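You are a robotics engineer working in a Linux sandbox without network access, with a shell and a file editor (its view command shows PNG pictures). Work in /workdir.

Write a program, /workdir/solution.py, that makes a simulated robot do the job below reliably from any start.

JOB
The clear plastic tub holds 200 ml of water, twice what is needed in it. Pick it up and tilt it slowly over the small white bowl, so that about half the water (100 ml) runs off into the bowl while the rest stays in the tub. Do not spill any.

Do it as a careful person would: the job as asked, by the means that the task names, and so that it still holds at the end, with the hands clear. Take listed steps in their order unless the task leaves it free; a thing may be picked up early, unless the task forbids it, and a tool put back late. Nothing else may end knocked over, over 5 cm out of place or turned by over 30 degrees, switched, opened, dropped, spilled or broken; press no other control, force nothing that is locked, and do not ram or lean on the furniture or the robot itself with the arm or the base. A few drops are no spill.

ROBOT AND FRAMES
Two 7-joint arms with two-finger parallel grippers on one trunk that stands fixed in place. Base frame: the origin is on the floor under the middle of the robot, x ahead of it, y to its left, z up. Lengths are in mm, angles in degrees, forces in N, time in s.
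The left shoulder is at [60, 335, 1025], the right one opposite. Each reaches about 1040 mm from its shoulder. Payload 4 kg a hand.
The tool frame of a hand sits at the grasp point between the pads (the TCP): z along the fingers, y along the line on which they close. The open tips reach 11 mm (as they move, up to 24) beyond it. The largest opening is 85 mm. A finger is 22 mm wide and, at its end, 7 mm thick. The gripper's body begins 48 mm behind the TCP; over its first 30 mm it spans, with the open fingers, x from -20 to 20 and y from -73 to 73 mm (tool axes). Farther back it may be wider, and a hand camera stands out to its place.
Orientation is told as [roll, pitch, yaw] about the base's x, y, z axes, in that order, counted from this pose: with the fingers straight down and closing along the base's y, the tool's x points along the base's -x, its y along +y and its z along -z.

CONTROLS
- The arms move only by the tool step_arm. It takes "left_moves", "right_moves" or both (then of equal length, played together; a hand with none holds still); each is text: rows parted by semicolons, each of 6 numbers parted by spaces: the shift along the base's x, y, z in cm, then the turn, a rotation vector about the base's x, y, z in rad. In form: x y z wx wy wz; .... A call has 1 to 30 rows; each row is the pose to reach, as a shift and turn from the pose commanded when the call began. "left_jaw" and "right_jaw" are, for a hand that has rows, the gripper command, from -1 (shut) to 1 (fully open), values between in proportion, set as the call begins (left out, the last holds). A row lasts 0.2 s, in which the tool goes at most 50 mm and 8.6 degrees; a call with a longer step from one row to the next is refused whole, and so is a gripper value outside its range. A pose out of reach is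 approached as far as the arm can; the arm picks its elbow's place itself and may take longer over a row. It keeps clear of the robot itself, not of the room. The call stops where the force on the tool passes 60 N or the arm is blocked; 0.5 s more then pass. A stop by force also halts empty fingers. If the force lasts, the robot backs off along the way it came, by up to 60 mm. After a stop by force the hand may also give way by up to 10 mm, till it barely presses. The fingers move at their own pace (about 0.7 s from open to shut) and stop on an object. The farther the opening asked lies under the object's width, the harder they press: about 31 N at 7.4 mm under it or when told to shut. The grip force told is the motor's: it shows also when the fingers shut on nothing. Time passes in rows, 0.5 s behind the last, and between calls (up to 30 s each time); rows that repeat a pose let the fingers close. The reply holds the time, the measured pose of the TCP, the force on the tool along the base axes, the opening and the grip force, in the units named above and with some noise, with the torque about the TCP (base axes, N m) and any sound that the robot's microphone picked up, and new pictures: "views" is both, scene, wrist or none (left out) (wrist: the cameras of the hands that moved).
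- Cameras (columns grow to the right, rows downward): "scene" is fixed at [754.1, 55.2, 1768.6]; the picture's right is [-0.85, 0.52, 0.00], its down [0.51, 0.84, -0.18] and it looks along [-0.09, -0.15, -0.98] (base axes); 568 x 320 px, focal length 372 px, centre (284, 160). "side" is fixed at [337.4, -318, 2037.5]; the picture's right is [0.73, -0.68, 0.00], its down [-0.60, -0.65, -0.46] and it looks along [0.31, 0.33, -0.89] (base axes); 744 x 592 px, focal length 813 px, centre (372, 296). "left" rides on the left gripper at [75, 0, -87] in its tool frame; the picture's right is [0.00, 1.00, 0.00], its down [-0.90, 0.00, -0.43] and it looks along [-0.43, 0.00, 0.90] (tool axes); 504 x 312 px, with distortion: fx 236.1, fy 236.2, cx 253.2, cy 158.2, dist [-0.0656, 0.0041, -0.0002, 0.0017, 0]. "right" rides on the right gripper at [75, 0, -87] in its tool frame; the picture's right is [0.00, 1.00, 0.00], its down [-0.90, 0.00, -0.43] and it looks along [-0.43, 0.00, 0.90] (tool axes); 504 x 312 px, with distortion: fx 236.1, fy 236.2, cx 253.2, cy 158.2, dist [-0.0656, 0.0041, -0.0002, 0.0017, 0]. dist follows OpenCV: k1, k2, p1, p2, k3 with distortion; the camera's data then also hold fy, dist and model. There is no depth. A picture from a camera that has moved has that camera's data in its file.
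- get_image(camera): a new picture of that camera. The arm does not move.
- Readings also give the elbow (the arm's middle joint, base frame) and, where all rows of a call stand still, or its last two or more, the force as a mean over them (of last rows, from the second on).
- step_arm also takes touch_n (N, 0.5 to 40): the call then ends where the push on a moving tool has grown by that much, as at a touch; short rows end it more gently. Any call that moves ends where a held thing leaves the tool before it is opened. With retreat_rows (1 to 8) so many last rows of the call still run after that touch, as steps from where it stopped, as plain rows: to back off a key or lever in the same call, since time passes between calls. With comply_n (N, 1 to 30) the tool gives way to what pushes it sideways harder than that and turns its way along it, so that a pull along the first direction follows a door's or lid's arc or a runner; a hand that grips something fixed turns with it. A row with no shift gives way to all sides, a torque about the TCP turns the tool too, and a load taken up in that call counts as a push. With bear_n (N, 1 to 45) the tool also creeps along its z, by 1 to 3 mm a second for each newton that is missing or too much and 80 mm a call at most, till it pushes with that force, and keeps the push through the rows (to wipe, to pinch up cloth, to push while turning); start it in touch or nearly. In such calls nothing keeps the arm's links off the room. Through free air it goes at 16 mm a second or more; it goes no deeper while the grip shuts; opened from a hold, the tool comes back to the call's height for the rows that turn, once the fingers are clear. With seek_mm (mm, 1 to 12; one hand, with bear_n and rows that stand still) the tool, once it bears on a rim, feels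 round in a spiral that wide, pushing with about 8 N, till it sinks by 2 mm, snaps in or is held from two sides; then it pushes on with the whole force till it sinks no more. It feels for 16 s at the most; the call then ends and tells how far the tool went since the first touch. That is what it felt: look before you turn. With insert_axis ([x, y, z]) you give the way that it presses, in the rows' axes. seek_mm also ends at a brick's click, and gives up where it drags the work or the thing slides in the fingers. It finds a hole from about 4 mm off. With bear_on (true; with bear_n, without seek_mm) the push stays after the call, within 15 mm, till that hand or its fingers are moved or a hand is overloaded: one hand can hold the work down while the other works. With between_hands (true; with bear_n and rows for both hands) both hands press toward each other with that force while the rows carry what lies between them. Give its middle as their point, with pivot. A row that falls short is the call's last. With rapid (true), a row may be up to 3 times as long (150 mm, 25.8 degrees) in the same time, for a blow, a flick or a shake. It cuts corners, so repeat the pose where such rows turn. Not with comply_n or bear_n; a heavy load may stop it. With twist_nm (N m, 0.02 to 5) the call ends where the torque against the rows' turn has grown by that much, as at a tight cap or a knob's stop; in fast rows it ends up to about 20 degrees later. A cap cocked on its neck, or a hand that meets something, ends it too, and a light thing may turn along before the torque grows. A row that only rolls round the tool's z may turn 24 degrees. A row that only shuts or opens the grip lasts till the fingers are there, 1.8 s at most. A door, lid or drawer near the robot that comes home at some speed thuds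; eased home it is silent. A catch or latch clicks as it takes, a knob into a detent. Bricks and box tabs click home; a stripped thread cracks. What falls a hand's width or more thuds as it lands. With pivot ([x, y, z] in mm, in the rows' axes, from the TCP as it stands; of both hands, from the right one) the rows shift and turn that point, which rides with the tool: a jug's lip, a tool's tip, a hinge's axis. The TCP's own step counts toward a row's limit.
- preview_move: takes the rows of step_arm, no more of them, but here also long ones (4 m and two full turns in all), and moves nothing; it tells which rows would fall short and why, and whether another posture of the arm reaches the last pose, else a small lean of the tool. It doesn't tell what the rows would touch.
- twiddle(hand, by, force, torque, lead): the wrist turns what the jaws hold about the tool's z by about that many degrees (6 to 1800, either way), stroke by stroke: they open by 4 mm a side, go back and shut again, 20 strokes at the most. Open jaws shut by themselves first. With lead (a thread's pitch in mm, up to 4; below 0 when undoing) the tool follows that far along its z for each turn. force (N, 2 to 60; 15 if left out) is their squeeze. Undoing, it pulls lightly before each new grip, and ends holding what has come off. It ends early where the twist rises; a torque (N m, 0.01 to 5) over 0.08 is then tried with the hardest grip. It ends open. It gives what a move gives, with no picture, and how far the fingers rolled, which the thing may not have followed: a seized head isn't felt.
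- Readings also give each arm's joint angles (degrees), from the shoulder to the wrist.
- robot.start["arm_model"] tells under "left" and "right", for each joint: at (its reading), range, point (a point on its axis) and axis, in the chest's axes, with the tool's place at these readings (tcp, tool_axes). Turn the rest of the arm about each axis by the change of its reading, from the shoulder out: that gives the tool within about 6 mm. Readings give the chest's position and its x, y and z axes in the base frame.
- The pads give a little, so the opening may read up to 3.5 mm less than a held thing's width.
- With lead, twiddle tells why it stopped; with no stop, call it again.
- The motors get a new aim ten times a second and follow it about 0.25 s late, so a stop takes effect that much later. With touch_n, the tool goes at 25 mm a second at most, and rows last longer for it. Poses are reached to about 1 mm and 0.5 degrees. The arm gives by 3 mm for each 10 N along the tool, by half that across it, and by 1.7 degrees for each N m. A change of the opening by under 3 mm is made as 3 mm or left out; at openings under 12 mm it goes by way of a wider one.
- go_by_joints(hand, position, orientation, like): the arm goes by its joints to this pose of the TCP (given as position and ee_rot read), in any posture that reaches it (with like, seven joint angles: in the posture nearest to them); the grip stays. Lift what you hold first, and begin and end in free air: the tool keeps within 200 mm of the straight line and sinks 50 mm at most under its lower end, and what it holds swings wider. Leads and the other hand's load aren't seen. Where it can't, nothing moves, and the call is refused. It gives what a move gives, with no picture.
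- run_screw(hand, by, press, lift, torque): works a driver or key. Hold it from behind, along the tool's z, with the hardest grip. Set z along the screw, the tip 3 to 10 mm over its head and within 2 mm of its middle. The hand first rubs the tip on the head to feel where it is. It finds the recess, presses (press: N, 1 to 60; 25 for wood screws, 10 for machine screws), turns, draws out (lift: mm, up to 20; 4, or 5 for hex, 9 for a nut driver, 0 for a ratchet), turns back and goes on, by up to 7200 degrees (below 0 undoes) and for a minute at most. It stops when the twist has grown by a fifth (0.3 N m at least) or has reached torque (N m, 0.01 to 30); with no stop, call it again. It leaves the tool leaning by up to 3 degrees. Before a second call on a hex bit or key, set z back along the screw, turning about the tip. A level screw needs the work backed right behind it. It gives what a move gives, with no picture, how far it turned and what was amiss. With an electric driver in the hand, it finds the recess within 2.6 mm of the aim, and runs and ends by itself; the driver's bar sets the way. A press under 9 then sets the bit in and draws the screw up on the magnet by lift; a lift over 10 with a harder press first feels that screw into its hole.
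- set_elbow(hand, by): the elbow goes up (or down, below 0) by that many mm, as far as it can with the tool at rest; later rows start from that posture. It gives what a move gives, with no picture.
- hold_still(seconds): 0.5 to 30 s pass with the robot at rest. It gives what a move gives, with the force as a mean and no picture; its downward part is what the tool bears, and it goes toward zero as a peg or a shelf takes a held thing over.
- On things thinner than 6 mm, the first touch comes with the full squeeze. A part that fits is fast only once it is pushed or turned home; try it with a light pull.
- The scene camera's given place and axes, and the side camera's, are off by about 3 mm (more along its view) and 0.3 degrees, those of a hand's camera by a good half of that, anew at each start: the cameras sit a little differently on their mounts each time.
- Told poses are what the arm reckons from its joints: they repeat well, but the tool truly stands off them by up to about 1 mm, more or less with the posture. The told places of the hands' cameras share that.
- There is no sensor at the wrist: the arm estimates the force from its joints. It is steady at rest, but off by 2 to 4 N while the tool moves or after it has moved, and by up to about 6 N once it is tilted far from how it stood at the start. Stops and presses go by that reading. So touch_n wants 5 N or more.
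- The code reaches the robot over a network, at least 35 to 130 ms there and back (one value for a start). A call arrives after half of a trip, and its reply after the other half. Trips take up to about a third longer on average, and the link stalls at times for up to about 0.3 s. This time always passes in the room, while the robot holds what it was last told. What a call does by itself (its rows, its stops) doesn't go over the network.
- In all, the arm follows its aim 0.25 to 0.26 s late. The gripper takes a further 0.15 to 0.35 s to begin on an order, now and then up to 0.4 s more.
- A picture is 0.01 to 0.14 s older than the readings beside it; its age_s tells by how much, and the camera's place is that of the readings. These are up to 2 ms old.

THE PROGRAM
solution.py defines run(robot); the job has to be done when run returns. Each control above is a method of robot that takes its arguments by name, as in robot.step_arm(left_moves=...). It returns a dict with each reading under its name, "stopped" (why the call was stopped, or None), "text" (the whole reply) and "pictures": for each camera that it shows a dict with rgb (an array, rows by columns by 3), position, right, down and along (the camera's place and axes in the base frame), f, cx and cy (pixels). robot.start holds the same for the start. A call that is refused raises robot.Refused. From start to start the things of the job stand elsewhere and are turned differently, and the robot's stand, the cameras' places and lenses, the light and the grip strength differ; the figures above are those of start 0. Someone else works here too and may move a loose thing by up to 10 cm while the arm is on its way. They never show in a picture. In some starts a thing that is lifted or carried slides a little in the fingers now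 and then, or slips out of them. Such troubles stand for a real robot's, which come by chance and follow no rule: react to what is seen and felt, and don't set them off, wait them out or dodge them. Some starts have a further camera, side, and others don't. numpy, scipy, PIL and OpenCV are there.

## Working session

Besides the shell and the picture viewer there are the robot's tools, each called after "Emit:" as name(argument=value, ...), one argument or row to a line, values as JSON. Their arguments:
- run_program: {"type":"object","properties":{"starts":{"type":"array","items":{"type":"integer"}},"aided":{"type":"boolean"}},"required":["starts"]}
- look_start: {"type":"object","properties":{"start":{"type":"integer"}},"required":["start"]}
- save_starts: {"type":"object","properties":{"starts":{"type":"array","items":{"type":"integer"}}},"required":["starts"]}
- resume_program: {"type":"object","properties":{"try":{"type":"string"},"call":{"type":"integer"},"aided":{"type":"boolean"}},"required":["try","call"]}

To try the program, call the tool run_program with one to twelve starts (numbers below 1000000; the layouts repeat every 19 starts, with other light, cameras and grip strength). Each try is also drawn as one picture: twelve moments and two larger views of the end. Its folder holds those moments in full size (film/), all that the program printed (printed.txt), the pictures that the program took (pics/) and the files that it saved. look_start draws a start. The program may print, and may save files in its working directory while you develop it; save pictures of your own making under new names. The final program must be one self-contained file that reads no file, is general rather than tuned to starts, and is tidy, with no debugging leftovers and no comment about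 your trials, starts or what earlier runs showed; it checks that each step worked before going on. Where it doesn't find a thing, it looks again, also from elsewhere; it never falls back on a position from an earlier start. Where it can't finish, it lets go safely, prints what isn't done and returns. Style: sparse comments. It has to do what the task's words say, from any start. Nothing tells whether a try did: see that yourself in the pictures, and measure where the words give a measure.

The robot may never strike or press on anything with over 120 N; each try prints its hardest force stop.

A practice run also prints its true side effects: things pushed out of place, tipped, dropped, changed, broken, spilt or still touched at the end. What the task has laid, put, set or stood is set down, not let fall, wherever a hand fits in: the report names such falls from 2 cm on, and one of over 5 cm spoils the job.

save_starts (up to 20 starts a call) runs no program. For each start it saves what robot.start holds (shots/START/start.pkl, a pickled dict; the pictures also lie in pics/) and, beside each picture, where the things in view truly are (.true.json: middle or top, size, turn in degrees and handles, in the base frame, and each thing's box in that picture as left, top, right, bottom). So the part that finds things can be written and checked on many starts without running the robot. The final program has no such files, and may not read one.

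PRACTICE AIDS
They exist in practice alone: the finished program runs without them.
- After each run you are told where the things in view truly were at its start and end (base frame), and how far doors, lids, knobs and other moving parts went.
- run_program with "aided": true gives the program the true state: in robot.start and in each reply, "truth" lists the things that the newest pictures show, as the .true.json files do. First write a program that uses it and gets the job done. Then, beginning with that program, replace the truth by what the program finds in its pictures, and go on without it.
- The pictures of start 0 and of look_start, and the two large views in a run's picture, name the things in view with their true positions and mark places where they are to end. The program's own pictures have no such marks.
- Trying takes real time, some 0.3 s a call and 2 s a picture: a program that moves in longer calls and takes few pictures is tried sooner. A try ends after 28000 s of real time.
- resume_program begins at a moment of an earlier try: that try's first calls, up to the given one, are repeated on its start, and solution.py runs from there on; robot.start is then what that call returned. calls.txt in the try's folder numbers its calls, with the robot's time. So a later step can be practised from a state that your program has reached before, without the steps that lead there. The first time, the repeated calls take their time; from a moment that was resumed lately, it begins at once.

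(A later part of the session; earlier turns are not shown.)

Emit:
run_program(
  starts=[1000,1001,1002,1003,1004,1005,1006,1007,1008,1009],
)

```text
start 1000: the program ran to its end; ended at 138 s after 71 calls; force stops 0; side effects: none; picture: runs/012_start1000/film.png
truly, at the start (base frame, mm): food tub middle [814.0, 142.0, 867.0], turned -70.0 degrees; small bowl middle [844.0, -7.0, 821.0], turned 102.0 degrees
truly, at the end (base frame, mm): food tub middle [822.0, 145.0, 867.0], turned -45.0 degrees; small bowl middle [844.0, -7.0, 821.0], turned 102.0 degrees; cup peg middle [942.0, 148.0, 886.0], turned -90.0 degrees; vacuum flask middle [1023.0, 159.0, 967.0], turned 153.0 degrees; deep plate middle [1061.0, -45.0, 941.0], turned -86.0 degrees; right burner knob middle [754.0, 311.0, 625.0], turned to 0.0 degrees (shut 0.0, open 150.0); flask cap middle [1030.0, 103.0, 849.0], turned -90.0 degrees; drip tray spout middle [1052.0, -160.0, 805.0], turned to -0.0 degrees (shut -30.0, open 30.0); heater spout middle [1120.0, -267.0, 940.0], turned to 0.0 degrees (shut 0.0, open 16.0); deep plate middle [1100.0, -44.0, 943.0], turned -87.0 degrees; hot water lever middle [1132.0, -202.0, 1171.0], turned to 0.0 degrees (shut 0.0, open 80.0); water temperature dial middle [1137.0, -92.0, 1160.0], turned to -15.0 degrees (shut -55.0, open 55.0); dish rack middle [1070.0, 32.0, 903.0], turned -90.0 degrees
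truly, parts that move: drip tray spout turns from -30 (shut) to 30 (open) degrees: -0 at the start, -0 to -0 on the way, -0 at the end; heater spout turns from 0 (shut) to 16 (open) degrees: 0 at the start, 0 to 0 on the way, 0 at the end; hot water lever turns from 0 (shut) to 80 (open) degrees: 0 at the start, 0 to 0 on the way, 0 at the end; water temperature dial turns from -55 (shut) to 55 (open) degrees: -15 at the start, -15 to -15 on the way, -15 at the end; top sink drawer slides from 0 (shut) to 340 (open) mm: 0 at the start, 0 to 0 on the way, 0 at the end; right burner knob turns from 0 (shut) to 150 (open) degrees: 0 at the start, 0 to 0 on the way, 0 at the end
Done. About 99 ml were poured and 102 ml are in the tub.

start 1001: the program ran to its end; ended at 156 s after 81 calls; force stops 0; side effects: none; picture: runs/012_start1001/film.png
truly, at the start (base frame, mm): food tub middle [849.0, 141.0, 867.0], turned -104.0 degrees; small bowl middle [910.0, -44.0, 821.0], turned -169.0 degrees
truly, at the end (base frame, mm): food tub middle [859.0, 141.0, 867.0], turned -153.0 degrees; small bowl middle [910.0, -44.0, 821.0], turned -169.0 degrees; cup peg middle [992.0, 148.0, 886.0], turned -90.0 degrees; vacuum flask middle [1073.0, 159.0, 967.0], turned 153.0 degrees; deep plate middle [1111.0, -45.0, 941.0], turned -86.0 degrees; heater spout middle [1170.0, -267.0, 940.0], turned to 0.0 degrees (shut 0.0, open 16.0); flask cap middle [1080.0, 103.0, 849.0], turned -90.0 degrees; drip tray spout middle [1102.0, -160.0, 805.0], turned to -0.0 degrees (shut -30.0, open 30.0); hot water lever middle [1182.0, -202.0, 1171.0], turned to 0.0 degrees (shut 0.0, open 80.0); dish rack middle [1120.0, 32.0, 903.0], turned -90.0 degrees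; deep plate middle [1150.0, -44.0, 943.0], turned -87.0 degrees; top sink drawer middle [964.0, 30.0, 666.0], slid to 0.0 (shut 0.0, open 340.0)
truly, parts that move: heater spout turns from 0 (shut) to 16 (open) degrees: 0 at the start, 0 to 0 on the way, 0 at the end; hot water lever turns from 0 (shut) to 80 (open) degrees: 0 at the start, 0 to 0 on the way, 0 at the end; drip tray spout turns from -30 (shut) to 30 (open) degrees: -0 at the start, -0 to -0 on the way, -0 at the end; right burner knob turns from 0 (shut) to 150 (open) degrees: 0 at the start, 0 to 0 on the way, 0 at the end; top sink drawer slides from 0 (shut) to 340 (open) mm: 0 at the start, 0 to 0 on the way, 0 at the end; water temperature dial turns from -55 (shut) to 55 (open) degrees: -15 at the start, -15 to -15 on the way, -15 at the end; middle sink drawer slides from 0 (shut) to 340 (open) mm: 0 at the start, 0 to 0 on the way, 0 at the end
Done. About 107 ml were poured and 95 ml are in the tub.

start 1002: the program ran to its end; ended at 156 s after 83 calls; force stops 0; side effects: none; picture: runs/012_start1002/film.png
truly, at the start (base frame, mm): food tub middle [833.0, 148.0, 867.0], turned -88.0 degrees; small bowl middle [867.0, -84.0, 821.0], turned 180.0 degrees
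truly, at the end (base frame, mm): food tub middle [849.0, 149.0, 867.0], turned -43.0 degrees; small bowl middle [867.0, -84.0, 821.0], turned 180.0 degrees; cup peg middle [992.0, 148.0, 886.0], turned -90.0 degrees; vacuum flask middle [1073.0, 159.0, 967.0], turned 153.0 degrees; right burner knob middle [804.0, 311.0, 625.0], turned to 0.0 degrees (shut 0.0, open 150.0); flask cap middle [1080.0, 103.0, 849.0], turned -90.0 degrees; heater spout middle [1170.0, -267.0, 940.0], turned to 0.0 degrees (shut 0.0, open 16.0)
truly, parts that move: heater spout turns from 0 (shut) to 16 (open) degrees: 0 at the start, 0 to 0 on the way, 0 at the end; right burner knob turns from 0 (shut) to 150 (open) degrees: 0 at the start, 0 to 0 on the way, 0 at the end; top sink drawer slides from 0 (shut) to 340 (open) mm: 0 at the start, 0 to 0 on the way, 0 at the end; drip tray spout turns from -30 (shut) to 30 (open) degrees: -0 at the start, -0 to -0 on the way, -0 at the end
Done. About 102 ml were poured and 97 ml are in the tub.

start 1003: the program ran to its end; ended at 117 s after 59 calls; force stops 0; side effects: none; picture: runs/012_start1003/film.png
truly, at the start (base frame, mm): food tub middle [867.0, 28.0, 867.0], turned -45.0 degrees; small bowl middle [883.0, -135.0, 821.0], turned -30.0 degrees
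truly, at the end (base frame, mm): food tub middle [867.0, 26.0, 867.0], turned -44.0 degrees; small bowl middle [883.0, -135.0, 821.0], turned -30.0 degrees; cup peg middle [992.0, 98.0, 886.0], turned -90.0 degrees; vacuum flask middle [1073.0, 109.0, 967.0], turned 153.0 degrees; flask cap middle [1080.0, 53.0, 849.0], turned -90.0 degrees; right burner knob middle [804.0, 261.0, 625.0], turned to 0.0 degrees (shut 0.0, open 150.0); heater spout middle [1170.0, -317.0, 940.0], turned to 0.0 degrees (shut 0.0, open 16.0); dish rack middle [1120.0, -18.0, 903.0], turned -90.0 degrees; deep plate middle [1111.0, -95.0, 941.0], turned -86.0 degrees; drip tray spout middle [1102.0, -210.0, 805.0], turned to -0.0 degrees (shut -30.0, open 30.0); hot water lever middle [1182.0, -252.0, 1171.0], turned to 0.0 degrees (shut 0.0, open 80.0)
truly, parts that move: heater spout turns from 0 (shut) to 16 (open) degrees: 0 at the start, 0 to 0 on the way, 0 at the end; drip tray spout turns from -30 (shut) to 30 (open) degrees: -0 at the start, -0 to -0 on the way, -0 at the end; hot water lever turns from 0 (shut) to 80 (open) degrees: 0 at the start, 0 to 0 on the way, 0 at the end; top sink drawer slides from 0 (shut) to 340 (open) mm: 0 at the start, 0 to 0 on the way, 0 at the end; right burner knob turns from 0 (shut) to 150 (open) degrees: 0 at the start, 0 to 0 on the way, 0 at the end; middle sink drawer slides from 0 (shut) to 340 (open) mm: 0 at the start, 0 to 0 on the way, 0 at the end; water temperature dial turns from -55 (shut) to 55 (open) degrees: -15 at the start, -15 to -15 on the way, -15 at the end
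Done. About 102 ml were poured and 96 ml are in the tub.

start 1004: the program ran to its end; ended at 146 s after 81 calls; force stops 0; side effects: none; picture: runs/012_start1004/film.png
truly, at the start (base frame, mm): food tub middle [870.0, 193.0, 867.0], turned -75.0 degrees; small bowl middle [901.0, 5.0, 821.0], turned 105.0 degrees
truly, at the end (base frame, mm): food tub middle [881.0, 193.0, 867.0], turned -45.0 degrees; small bowl middle [901.0, 5.0, 821.0], turned 105.0 degrees; cup peg middle [992.0, 198.0, 886.0], turned -90.0 degrees; vacuum flask middle [1073.0, 209.0, 967.0], turned 153.0 degrees; flask cap middle [1080.0, 153.0, 849.0], turned -90.0 degrees; deep plate middle [1111.0, 5.0, 941.0], turned -86.0 degrees; right burner knob middle [804.0, 361.0, 625.0], turned to 0.0 degrees (shut 0.0, open 150.0); heater spout middle [1170.0, -217.0, 940.0], turned to 0.0 degrees (shut 0.0, open 16.0); drip tray spout middle [1102.0, -110.0, 805.0], turned to -0.0 degrees (shut -30.0, open 30.0); deep plate middle [1150.0, 6.0, 943.0], turned -87.0 degrees; frying pan middle [913.0, 626.0, 791.0], turned -170.0 degrees; dish rack middle [1120.0, 82.0, 903.0], turned -90.0 degrees
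truly, parts that move: heater spout turns from 0 (shut) to 16 (open) degrees: 0 at the start, 0 to 0 on the way, 0 at the end; drip tray spout turns from -30 (shut) to 30 (open) degrees: -0 at the start, -0 to -0 on the way, -0 at the end; top sink drawer slides from 0 (shut) to 340 (open) mm: 0 at the start, 0 to 0 on the way, 0 at the end; right burner knob turns from 0 (shut) to 150 (open) degrees: 0 at the start, 0 to 0 on the way, 0 at the end; middle sink drawer slides from 0 (shut) to 340 (open) mm: 0 at the start, 0 to 0 on the way, 0 at the end
Done. About 101 ml were poured and 101 ml are in the tub.

start 1005: the program ran to its end; ended at 143 s after 77 calls; force stops 0; side effects: none; picture: runs/012_start1005/film.png
truly, at the start (base frame, mm): food tub middle [910.0, 124.0, 867.0], turned 58.0 degrees; small bowl middle [884.0, -45.0, 821.0], turned -176.0 degrees
truly, at the end (base frame, mm): food tub middle [899.0, 122.0, 867.0], turned 28.0 degrees; small bowl middle [884.0, -45.0, 821.0], turned -176.0 degrees; cup peg middle [992.0, 148.0, 886.0], turned -90.0 degrees; vacuum flask middle [1073.0, 160.0, 967.0], turned 153.0 degrees; deep plate middle [1111.0, -45.0, 941.0], turned -86.0 degrees; flask cap middle [1080.0, 103.0, 849.0], turned -90.0 degrees; dish rack middle [1120.0, 32.0, 903.0], turned -90.0 degrees; deep plate middle [1150.0, -44.0, 943.0], turned -87.0 degrees; top sink drawer middle [964.0, 30.0, 666.0], slid to 0.0 (shut 0.0, open 340.0); drip tray middle [1110.0, 31.0, 817.0], turned -90.0 degrees; heater spout middle [1170.0, -267.0, 940.0], turned to 0.0 degrees (shut 0.0, open 16.0); drip tray spout middle [1102.0, -159.0, 805.0], turned to -0.0 degrees (shut -30.0, open 30.0); hot water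 lever middle [1182.0, -202.0, 1171.0], turned to 0.0 degrees (shut 0.0, open 80.0)
truly, parts that move: heater spout turns from 0 (shut) to 16 (open) degrees: 0 at the start, 0 to 0 on the way, 0 at the end; hot water lever turns from 0 (shut) to 80 (open) degrees: 0 at the start, 0 to 0 on the way, 0 at the end; drip tray spout turns from -30 (shut) to 30 (open) degrees: -0 at the start, -0 to -0 on the way, -0 at the end; top sink drawer slides from 0 (shut) to 340 (open) mm: 0 at the start, 0 to 0 on the way, 0 at the end; right burner knob turns from 0 (shut) to 150 (open) degrees: 0 at the start, 0 to 0 on the way, 0 at the end; water temperature dial turns from -55 (shut) to 55 (open) degrees: -15 at the start, -15 to -15 on the way, -15 at the end; middle sink drawer slides from 0 (shut) to 340 (open) mm: 0 at the start, 0 to 0 on the way, 0 at the end
Done. About 96 ml were poured and 104 ml are in the tub.

start 1006: the program ran to its end; ended at 127 s after 71 calls; force stops 0; side effects: none; picture: runs/012_start1006/film.png
truly, at the start (base frame, mm): food tub middle [859.0, 208.0, 867.0], turned -11.0 degrees; small bowl middle [842.0, -24.0, 821.0], turned 92.0 degrees
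truly, at the end (base frame, mm): food tub middle [858.0, 208.0, 867.0], turned -11.0 degrees; small bowl middle [842.0, -24.0, 821.0], turned 92.0 degrees; cup peg middle [992.0, 198.0, 886.0], turned -90.0 degrees; vacuum flask middle [1073.0, 209.0, 967.0], turned 153.0 degrees; right burner knob middle [804.0, 361.0, 625.0], turned to 0.0 degrees (shut 0.0, open 150.0); flask cap middle [1080.0, 153.0, 849.0], turned -90.0 degrees
truly, parts that move: right burner knob turns from 0 (shut) to 150 (open) degrees: 0 at the start, 0 to 0 on the way, 0 at the end; top sink drawer slides from 0 (shut) to 340 (open) mm: 0 at the start, 0 to 0 on the way, 0 at the end; drip tray spout turns from -30 (shut) to 30 (open) degrees: -0 at the start, -0 to -0 on the way, -0 at the end
Done. About 99 ml were poured and 103 ml are in the tub.

start 1007: the program ran to its end; ended at 156 s after 89 calls; force stops 0; side effects: none; picture: runs/012_start1007/film.png
truly, at the start (base frame, mm): food tub middle [861.0, 96.0, 867.0], turned -121.0 degrees; small bowl middle [809.0, -137.0, 821.0], turned -180.0 degrees
truly, at the end (base frame, mm): food tub middle [852.0, 94.0, 867.0], turned -151.0 degrees; small bowl middle [809.0, -137.0, 821.0], turned -180.0 degrees; cup peg middle [942.0, 98.0, 886.0], turned -90.0 degrees; vacuum flask middle [1023.0, 109.0, 967.0], turned 153.0 degrees; flask cap middle [1030.0, 53.0, 849.0], turned -90.0 degrees; deep plate middle [1061.0, -95.0, 941.0], turned -86.0 degrees; dish rack middle [1070.0, -18.0, 903.0], turned -90.0 degrees; deep plate middle [1100.0, -94.0, 943.0], turned -87.0 degrees; drip tray middle [1060.0, -20.0, 817.0], turned -90.0 degrees; top sink drawer middle [914.0, -20.0, 666.0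], slid to 0.0 (shut 0.0, open 340.0)
truly, parts that move: top sink drawer slides from 0 (shut) to 340 (open) mm: 0 at the start, 0 to 0 on the way, 0 at the end; right burner knob turns from 0 (shut) to 150 (open) degrees: 0 at the start, 0 to 0 on the way, 0 at the end; drip tray spout turns from -30 (shut) to 30 (open) degrees: -0 at the start, -0 to -0 on the way, -0 at the end; water temperature dial turns from -55 (shut) to 55 (open) degrees: -15 at the start, -15 to -15 on the way, -15 at the end; middle sink drawer slides from 0 (shut) to 340 (open) mm: 0 at the start, 0 to 0 on the way, 0 at the end; heater spout turns from 0 (shut) to 16 (open) degrees: 0 at the start, 0 to 0 on the way, 0 at the end
Done. About 103 ml were poured and 95 ml are in the tub.

start 1008: the program ran to its end; ended at 142 s after 79 calls; force stops 0; side effects: none; picture: runs/012_start1008/film.png
truly, at the start (base frame, mm): food tub middle [879.0, 89.0, 867.0], turned 173.0 degrees; small bowl middle [888.0, -36.0, 821.0], turned 98.0 degrees
truly, at the end (base frame, mm): food tub middle [878.0, 87.0, 867.0], turned 172.0 degrees; small bowl middle [888.0, -36.0, 821.0], turned 98.0 degrees; cup peg middle [992.0, 198.0, 886.0], turned -90.0 degrees; vacuum flask middle [1073.0, 209.0, 967.0], turned 153.0 degrees; flask cap middle [1080.0, 153.0, 849.0], turned -90.0 degrees; deep plate middle [1111.0, 5.0, 941.0], turned -86.0 degrees; heater spout middle [1170.0, -217.0, 940.0], turned to 0.0 degrees (shut 0.0, open 16.0); dish rack middle [1120.0, 82.0, 903.0], turned -90.0 degrees; drip tray spout middle [1102.0, -110.0, 805.0], turned to -0.0 degrees (shut -30.0, open 30.0); top sink drawer middle [964.0, 80.0, 666.0], slid to 0.0 (shut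 0.0, open 340.0)
truly, parts that move: drip tray spout turns from -30 (shut) to 30 (open) degrees: -0 at the start, -0 to -0 on the way, -0 at the end; heater spout turns from 0 (shut) to 16 (open) degrees: 0 at the start, 0 to 0 on the way, 0 at the end; top sink drawer slides from 0 (shut) to 340 (open) mm: 0 at the start, 0 to 0 on the way, 0 at the end; right burner knob turns from 0 (shut) to 150 (open) degrees: 0 at the start, 0 to 0 on the way, 0 at the end; middle sink drawer slides from 0 (shut) to 340 (open) mm: 0 at the start, 0 to 0 on the way, 0 at the end
Done. About 97 ml were poured and 106 ml are in the tub.

start 1009: the program ran to its end; ended at 138 s after 71 calls; force stops 0; side effects: none; picture: runs/012_start1009/film.png
truly, at the start (base frame, mm): food tub middle [810.0, 78.0, 867.0], turned -131.0 degrees; small bowl middle [832.0, -84.0, 821.0], turned -92.0 degrees
truly, at the end (base frame, mm): food tub middle [811.0, 77.0, 867.0], turned -149.0 degrees; small bowl middle [832.0, -84.0, 821.0], turned -92.0 degrees; cup peg middle [942.0, 148.0, 886.0], turned -90.0 degrees; deep plate middle [1061.0, -45.0, 941.0], turned -86.0 degrees; vacuum flask middle [1023.0, 159.0, 967.0], turned 153.0 degrees; flask cap middle [1030.0, 103.0, 849.0], turned -90.0 degrees; heater spout middle [1120.0, -267.0, 940.0], turned to 0.0 degrees (shut 0.0, open 16.0); dish rack middle [1070.0, 32.0, 903.0], turned -90.0 degrees; top sink drawer middle [914.0, 30.0, 666.0], slid to 0.0 (shut 0.0, open 340.0); drip tray spout middle [1052.0, -160.0, 805.0], turned to -0.0 degrees (shut -30.0, open 30.0); deep plate middle [1100.0, -44.0, 943.0], turned -87.0 degrees
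truly, parts that move: heater spout turns from 0 (shut) to 16 (open) degrees: 0 at the start, 0 to 0 on the way, 0 at the end; drip tray spout turns from -30 (shut) to 30 (open) degrees: -0 at the start, -0 to -0 on the way, -0 at the end; top sink drawer slides from 0 (shut) to 340 (open) mm: 0 at the start, 0 to 0 on the way, 0 at the end; right burner knob turns from 0 (shut) to 150 (open) degrees: 0 at the start, 0 to 0 on the way, 0 at the end; middle sink drawer slides from 0 (shut) to 340 (open) mm: 0 at the start, 0 to 0 on the way, 0 at the end
Done. About 94 ml were poured and 111 ml are in the tub.
```

```bash
cd /workdir && md5sum solution.py && ls runs | tail -20 && ls runs/012_start1008 runs/012_start1008/pics && cat runs/012_start1008/printed.txt && cat runs/012_start1008/calls.txt | cut -c1-170
```

```text
8c1598a456e20ee86facf132c05a69be  solution.py
010_start53
010_start54
010_start56
010_start6
011_start58
011_start61
011_start64
011_start68
011_start71
011_start75
012_start1000
012_start1001
012_start1002
012_start1003
012_start1004
012_start1005
012_start1006
012_start1007
012_start1008
012_start1009
runs/012_start1008:
calls.txt
film
film.png
pics
printed.txt
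solution.py

runs/012_start1008/pics:
000_left.json
000_left.png
000_right.json
000_right.png
000_scene.json
000_scene.png
000_side.json
000_side.png
001_scene.json
001_scene.png
002_side.json
002_side.png
007_left.json
007_left.png
008_right.json
008_right.png
009_right.json
009_right.png
012_left.json
012_left.png
015_left.json
015_left.png
017_left.json
017_left.png
020_left.json
020_left.png
024_left.json
024_left.png
025_right.json
025_right.png
027_left.json
027_left.png
035_right.json
035_right.png
037_left.json
037_left.png
040_left.json
040_left.png
042_left.json
042_left.png
045_left.json
045_left.png
049_left.json
049_left.png
050_right.json
050_right.png
052_left.json
052_left.png
053_right.json
053_right.png
056_left.json
056_left.png
057_right.json
057_right.png
060_left.json
060_left.png
061_right.json
061_right.png
066_left.json
066_left.png
067_right.json
067_right.png
070_left.json
070_left.png
071_right.json
071_right.png
075_left.json
075_left.png
079_left.json
079_left.png
080_right.json
080_right.png
083_left.json
083_left.png
090_right.json
090_right.png
093_left.json
093_left.png
095_left.json
095_left.png
097_left.json
097_left.png
Done. About 97 ml were poured and 106 ml are in the tub.
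1 0.1 s get_image
2 0.1 s get_image
3 5.7 s go_by_joints
4 13.6 s go_by_joints
5 13.6 s get_image
6 13.7 s get_image
7 18.7 s get_image
8 20.5 s step_arm
9 20.6 s get_image
10 24.7 s step_arm
11 24.7 s get_image
12 27.5 s step_arm
13 27.5 s get_image
14 31.1 s step_arm
15 31.2 s get_image
16 33.9 s step_arm
17 36.2 s step_arm
18 36.3 s get_image
19 37.1 s get_image
20 40.0 s step_arm
21 40.0 s get_image
22 43.0 s step_arm
23 44.5 s step_arm
24 46.5 s step_arm
25 49.0 s step_arm
26 50.8 s step_arm
27 50.9 s get_image
28 53.5 s step_arm
29 53.5 s get_image
30 57.3 s step_arm
31 57.3 s get_image
32 60.0 s step_arm
33 60.0 s get_image
34 63.6 s step_arm
35 63.6 s get_image
36 66.3 s step_arm
37 68.6 s step_arm
38 68.7 s get_image
39 69.5 s get_image
40 73.5 s step_arm
41 73.5 s get_image
42 74.3 s get_image
43 78.7 s step_arm
44 78.7 s get_image
45 79.5 s get_image
46 83.8 s step_arm
47 83.9 s get_image
48 84.8 s get_image
49 89.8 s step_arm
50 94.4 s step_arm
51 94.4 s get_image
52 95.0 s get_image
53 98.5 s step_arm
54 98.5 s get_image
55 99.3 s get_image
56 101.5 s step_arm
57 105.1 s hold_still
58 105.1 s get_image
59 109.4 s step_arm
60 113.2 s step_arm
61 113.2 s get_image
62 113.8 s get_image
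63 116.6 s step_arm
64 116.6 s get_image
65 119.3 s step_arm
66 120.8 s step_arm
67 122.8 s step_arm
68 125.3 s step_arm
69 127.1 s step_arm
70 127.1 s get_image
71 129.6 s step_arm
72 129.6 s get_image
73 133.1 s step_arm
74 133.2 s get_image
75 135.8 s step_arm
76 135.8 s get_image
77 137.8 s step_arm
78 140.3 s step_arm
79 142.1 s step_arm
```

```bash
cd /workdir && cat work/part1.py
```

```text
"""Pour half of the water from the clear tub into the white bowl.

The left arm does the job; the right hand's camera watches the bowl.
Lengths are in mm, angles in degrees, volumes in ml.
"""
from contextlib import suppress

import cv2
import numpy as np
from scipy.ndimage import gaussian_filter1d, maximum_filter1d
from scipy.spatial.transform import Rotation

TUB_HEIGHT = 134.5
TUB_LINES = ((TUB_HEIGHT, 44.5, 30.3, 18.3), (117.5, 42.8, 29.2, 17.6))  # height, half length, half width, corner
BOWL_RADIUS, BOWL_HEIGHT = 66.0, 41.0
UP = np.array([0.0, 0.0, 1.0])


# ---------------------------------------------------------------- geometry

def turn(axis, degrees):
    return Rotation.from_rotvec(np.radians(degrees) * np.asarray(axis, float)).as_matrix()


def spin(yaw):
    return turn(UP, yaw)


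def pose(position=(0, 0, 0), axes=np.eye(3)):
    frame = np.eye(4)
    frame[:3, :3], frame[:3, 3] = axes, position
    return frame


def shifted(frame, by):
    return pose(by) @ frame


def apply(frame, points):
    return points @ frame[:3, :3].T + frame[:3, 3]


def yaw_of(frame):
    return np.degrees(np.arctan2(frame[1, 0], frame[0, 0]))


def gap(a, b):
    """Distance and angle between two frames."""
    angle = Rotation.from_matrix(a[:3, :3].T @ b[:3, :3]).magnitude()
    return np.linalg.norm(a[:3, 3] - b[:3, 3]), np.degrees(angle)


def outline(z, a, b, r, n=64):
    """Evenly spaced points, counter-clockwise, on a rounded rectangle."""
    t = np.radians(np.arange(0.5, 361))
    x = np.sign(np.cos(t)) * (a - r) + r * np.cos(t)
    y = np.sign(np.sin(t)) * (b - r) + r * np.sin(t)
    s = np.r_[0, np.cumsum(np.hypot(np.diff(x), np.diff(y)))]
    at = np.linspace(0, s[-1], n, endpoint=False)
    return np.c_[np.interp(at, s, x), np.interp(at, s, y), np.full(n, z)]


def grid(*ranges):
    return np.stack(np.meshgrid(*ranges, indexing="ij"), -1).reshape(-1, len(ranges))


# ---------------------------------------------------------------- seeing

def lookup(image, uv):
    uv = np.ascontiguousarray(uv, np.float32)
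    return cv2.remap(image, uv, None, cv2.INTER_LINEAR, borderMode=cv2.BORDER_CONSTANT)


class View:
    """A picture with its camera, and its thin bright lines and its edges sorted by direction."""

    def __init__(self, picture):
        self.cam = picture
        self.place = np.asarray(picture["position"], np.float32)
        self.axes = np.array([picture[k] for k in ("right", "down", "along")], np.float32).T
        self.rgb = np.asarray(picture["rgb"], np.float32)
        self.white = self.rgb.min(2)
        self.white /= np.percentile(self.white, 99.5) + 1
        self.maps = {}

    def project(self, points):
        local = (np.asarray(points, np.float32) - self.place) @ self.axes
        depth = np.maximum(local[..., 2], 1)
        x, y = local[..., 0] / depth, local[..., 1] / depth
        if "dist" in self.cam:
            k1, k2, p1, p2, k3 = map(float, self.cam["dist"])
            r = np.minimum(x * x + y * y, 3)
            g = 1 + r * (k1 + r * (k2 + r * k3))
            x, y = x * g + 2 * p1 * x * y + p2 * (r + 2 * x * x), y * g + 2 * p2 * x * y + p1 * (r + 2 * y * y)
        f = float(self.cam["f"])
        return np.stack([self.cam["cx"] - 0.5 + f * x, self.cam["cy"] - 0.5 + float(self.cam.get("fy", f)) * y], -1)

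    def pixels_per_mm(self, point):
        return self.cam["f"] / np.linalg.norm(point - self.place)

    def _layers(self, kind):
        grey = cv2.GaussianBlur(self.white, (0, 0), 0.7)

        def moved(image, angle, by):
            move = np.float32([[1, 0, -by * np.cos(angle)], [0, 1, -by * np.sin(angle)]])
            return cv2.warpAffine(image, move, image.shape[::-1], borderMode=cv2.BORDER_REPLICATE)

        for along in np.arange(16) * np.pi / 8:
            smooth = (grey + moved(grey, along, 1.5) + moved(grey, along, -1.5)) / 3
            inward = along - np.pi / 2
            if kind == "line":
                rise = sum(np.maximum(smooth - np.maximum(moved(smooth, inward, w), moved(smooth, inward, -w)), 0)
                           for w in (2, 4))
                yield rise / (rise + 0.12)
            else:
                rise = np.maximum(moved(smooth, inward, 1) - moved(smooth, inward, -1), 0)
                yield rise / (rise + 0.2)

    def match(self, kind, curves, slack):
        """Mean response along closed curves (hypotheses x points x 3), within slack pixels."""
        if (kind, 0) not in self.maps:
            self.maps[kind, 0] = np.vstack(list(self._layers(kind)))
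        if (kind, slack) not in self.maps:
            disc = cv2.getStructuringElement(cv2.MORPH_ELLIPSE, (2 * slack - 1,) * 2)
            wide = cv2.GaussianBlur(cv2.dilate(self.maps[kind, 0], disc), (0, 0), 0.3 + 0.4 * slack)
            self.maps[kind, slack] = wide - 0.7 * cv2.blur(wide, (12 + 5 * slack,) * 2)
        uv = self.project(curves)
        step = np.roll(uv, -1, 1) - np.roll(uv, 1, 1)
        layer = np.round(np.arctan2(step[..., 1], step[..., 0]) * (8 / np.pi)) % 16
        height, width = self.white.shape
        seen = (uv.min(-1) > 1) & (uv[..., 0] < width - 2) & (uv[..., 1] < height - 2)
        uv[..., 1] += layer * height
        return (lookup(self.maps[kind, slack], uv) * seen).mean(1)


def in_parts(score, guesses):
    return np.concatenate([score(guesses[i:i + 8000]) for i in range(0, len(guesses), 8000)])


def climb(score, guess, spread, rounds=8, crowd=500):
    """Cross-entropy search for the nearest high score."""
    random = np.random.default_rng(0)
    best = mean = np.asarray(guess, float)
    cover = np.diag(np.square(spread, dtype=float))
    for _ in range(rounds):
        tries = np.vstack([best, random.multivariate_normal(mean, cover, crowd)])
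        elite = tries[np.argsort(-score(tries))[:crowd // 12]]
        best, mean = elite[0], elite.mean(0)
        cover = 0.25 * cover + 0.9 * np.cov(elite.T)
    return best


def peaks(guesses, scores, apart, count):
    scores, found = scores.copy(), []
    for _ in range(count):
        found.append(guesses[np.argmax(scores)])
        scores[np.linalg.norm(guesses[:, :2] - found[-1][:2], axis=1) < apart] = -np.inf
    return found


def slack_for(view, point, mm):
    return int(np.clip(round(mm * view.pixels_per_mm(point)), 1, 12)) if mm else 0


def bowl_score(views, middles, mm, near):
    """How well a white disc with its rim at each of these middles fits the views."""
    rim = outline(0, BOWL_RADIUS, BOWL_RADIUS, BOWL_RADIUS, 24 if mm > 3 else 72)
    inside = np.vstack([outline(-3, r, r, r, 8) for r in (25, 52)])
    total = 0
    for view in views:
        edge = view.match("edge", middles[:, None] + rim, slack_for(view, near, mm))
        white = np.sort(lookup(view.white, view.project(middles[:, None] + inside)), 1)[:, 2]
        total = total + edge * np.clip((white - 0.3) / 0.3, 0, 1)
    return total / len(views)


def fit_bowl(views, guess, free_height):
    for mm in (3, 0):
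        spread = (mm + 1) * np.array([1, 1, 1.5 if free_height else 1e-6])
        guess = climb(lambda m: bowl_score(views, m, mm, guess), guess, spread, 6, 300)
    return guess, bowl_score(views, guess[None], 0, guess)[0]


def search_bowl(views, xs, ys, zs):
    """The middle of the bowl's rim and its score."""
    guesses = grid(xs, ys, zs)
    scores = in_parts(lambda m: bowl_score(views, m, 7, guesses.mean(0)), guesses)
    return max((fit_bowl(views, g, len(zs) > 1) for g in peaks(guesses, scores, 30, 3)), key=lambda f: f[1])


def tub_score(views, base, moves, mm, points=64):
    """How well the rim and the ledge fit, with the tub moved from base by each shift and turn (its own axes)."""
    pivot = UP * TUB_HEIGHT
    axes = (base[:3, :3] @ Rotation.from_rotvec(np.radians(moves[:, 3:])).as_matrix()).astype(np.float32)
    middles = apply(base, moves[:, :3] + pivot).astype(np.float32)
    total = 0
    for line in TUB_LINES:
        curves = (outline(*line, points) - pivot).astype(np.float32) @ axes.transpose(0, 2, 1) + middles[:, None]
        for view in views:
            total = total + view.match("line", curves, slack_for(view, apply(base, pivot), mm))
    return total / (2 * len(views))


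def moved_tub(base, move):
    pivot = UP * TUB_HEIGHT
    return base @ pose(pivot + move[:3], Rotation.from_rotvec(np.radians(move[3:])).as_matrix()) @ pose(-pivot)


def fit_tub(views, tub, spread):
    """Refines the tub's frame (origin under its foot, x along its length); spread is per unit of slack."""
    for mm in (2.5, 1, 0):
        move = climb(lambda m: tub_score(views, tub, m, mm), np.zeros(6), np.multiply(spread, mm + 0.4) + 1e-6)
        tub = moved_tub(tub, move)
    return tub, tub_score(views, tub, np.zeros((1, 6)), 0, 160)[0]


def search_tub(views, around, reach):
    """The frame of the upright tub within reach of a point on the counter, and its score."""
    base = pose(around)
    steps = np.arange(-reach, reach + 1, 5.0)
    moves = grid(steps, steps, [0], [0], [0], np.arange(-90, 90, 10))
    moves = moves[np.hypot(moves[:, 0], moves[:, 1]) <= reach]
    scores = in_parts(lambda m: tub_score(views, base, m, 3, 28), moves)
    fits = [fit_tub(views, moved_tub(base, m), (1, 1, 0, 0, 0, 2)) for m in peaks(moves, scores, 12, 5)]
    return max(fits, key=lambda f: f[1])
```

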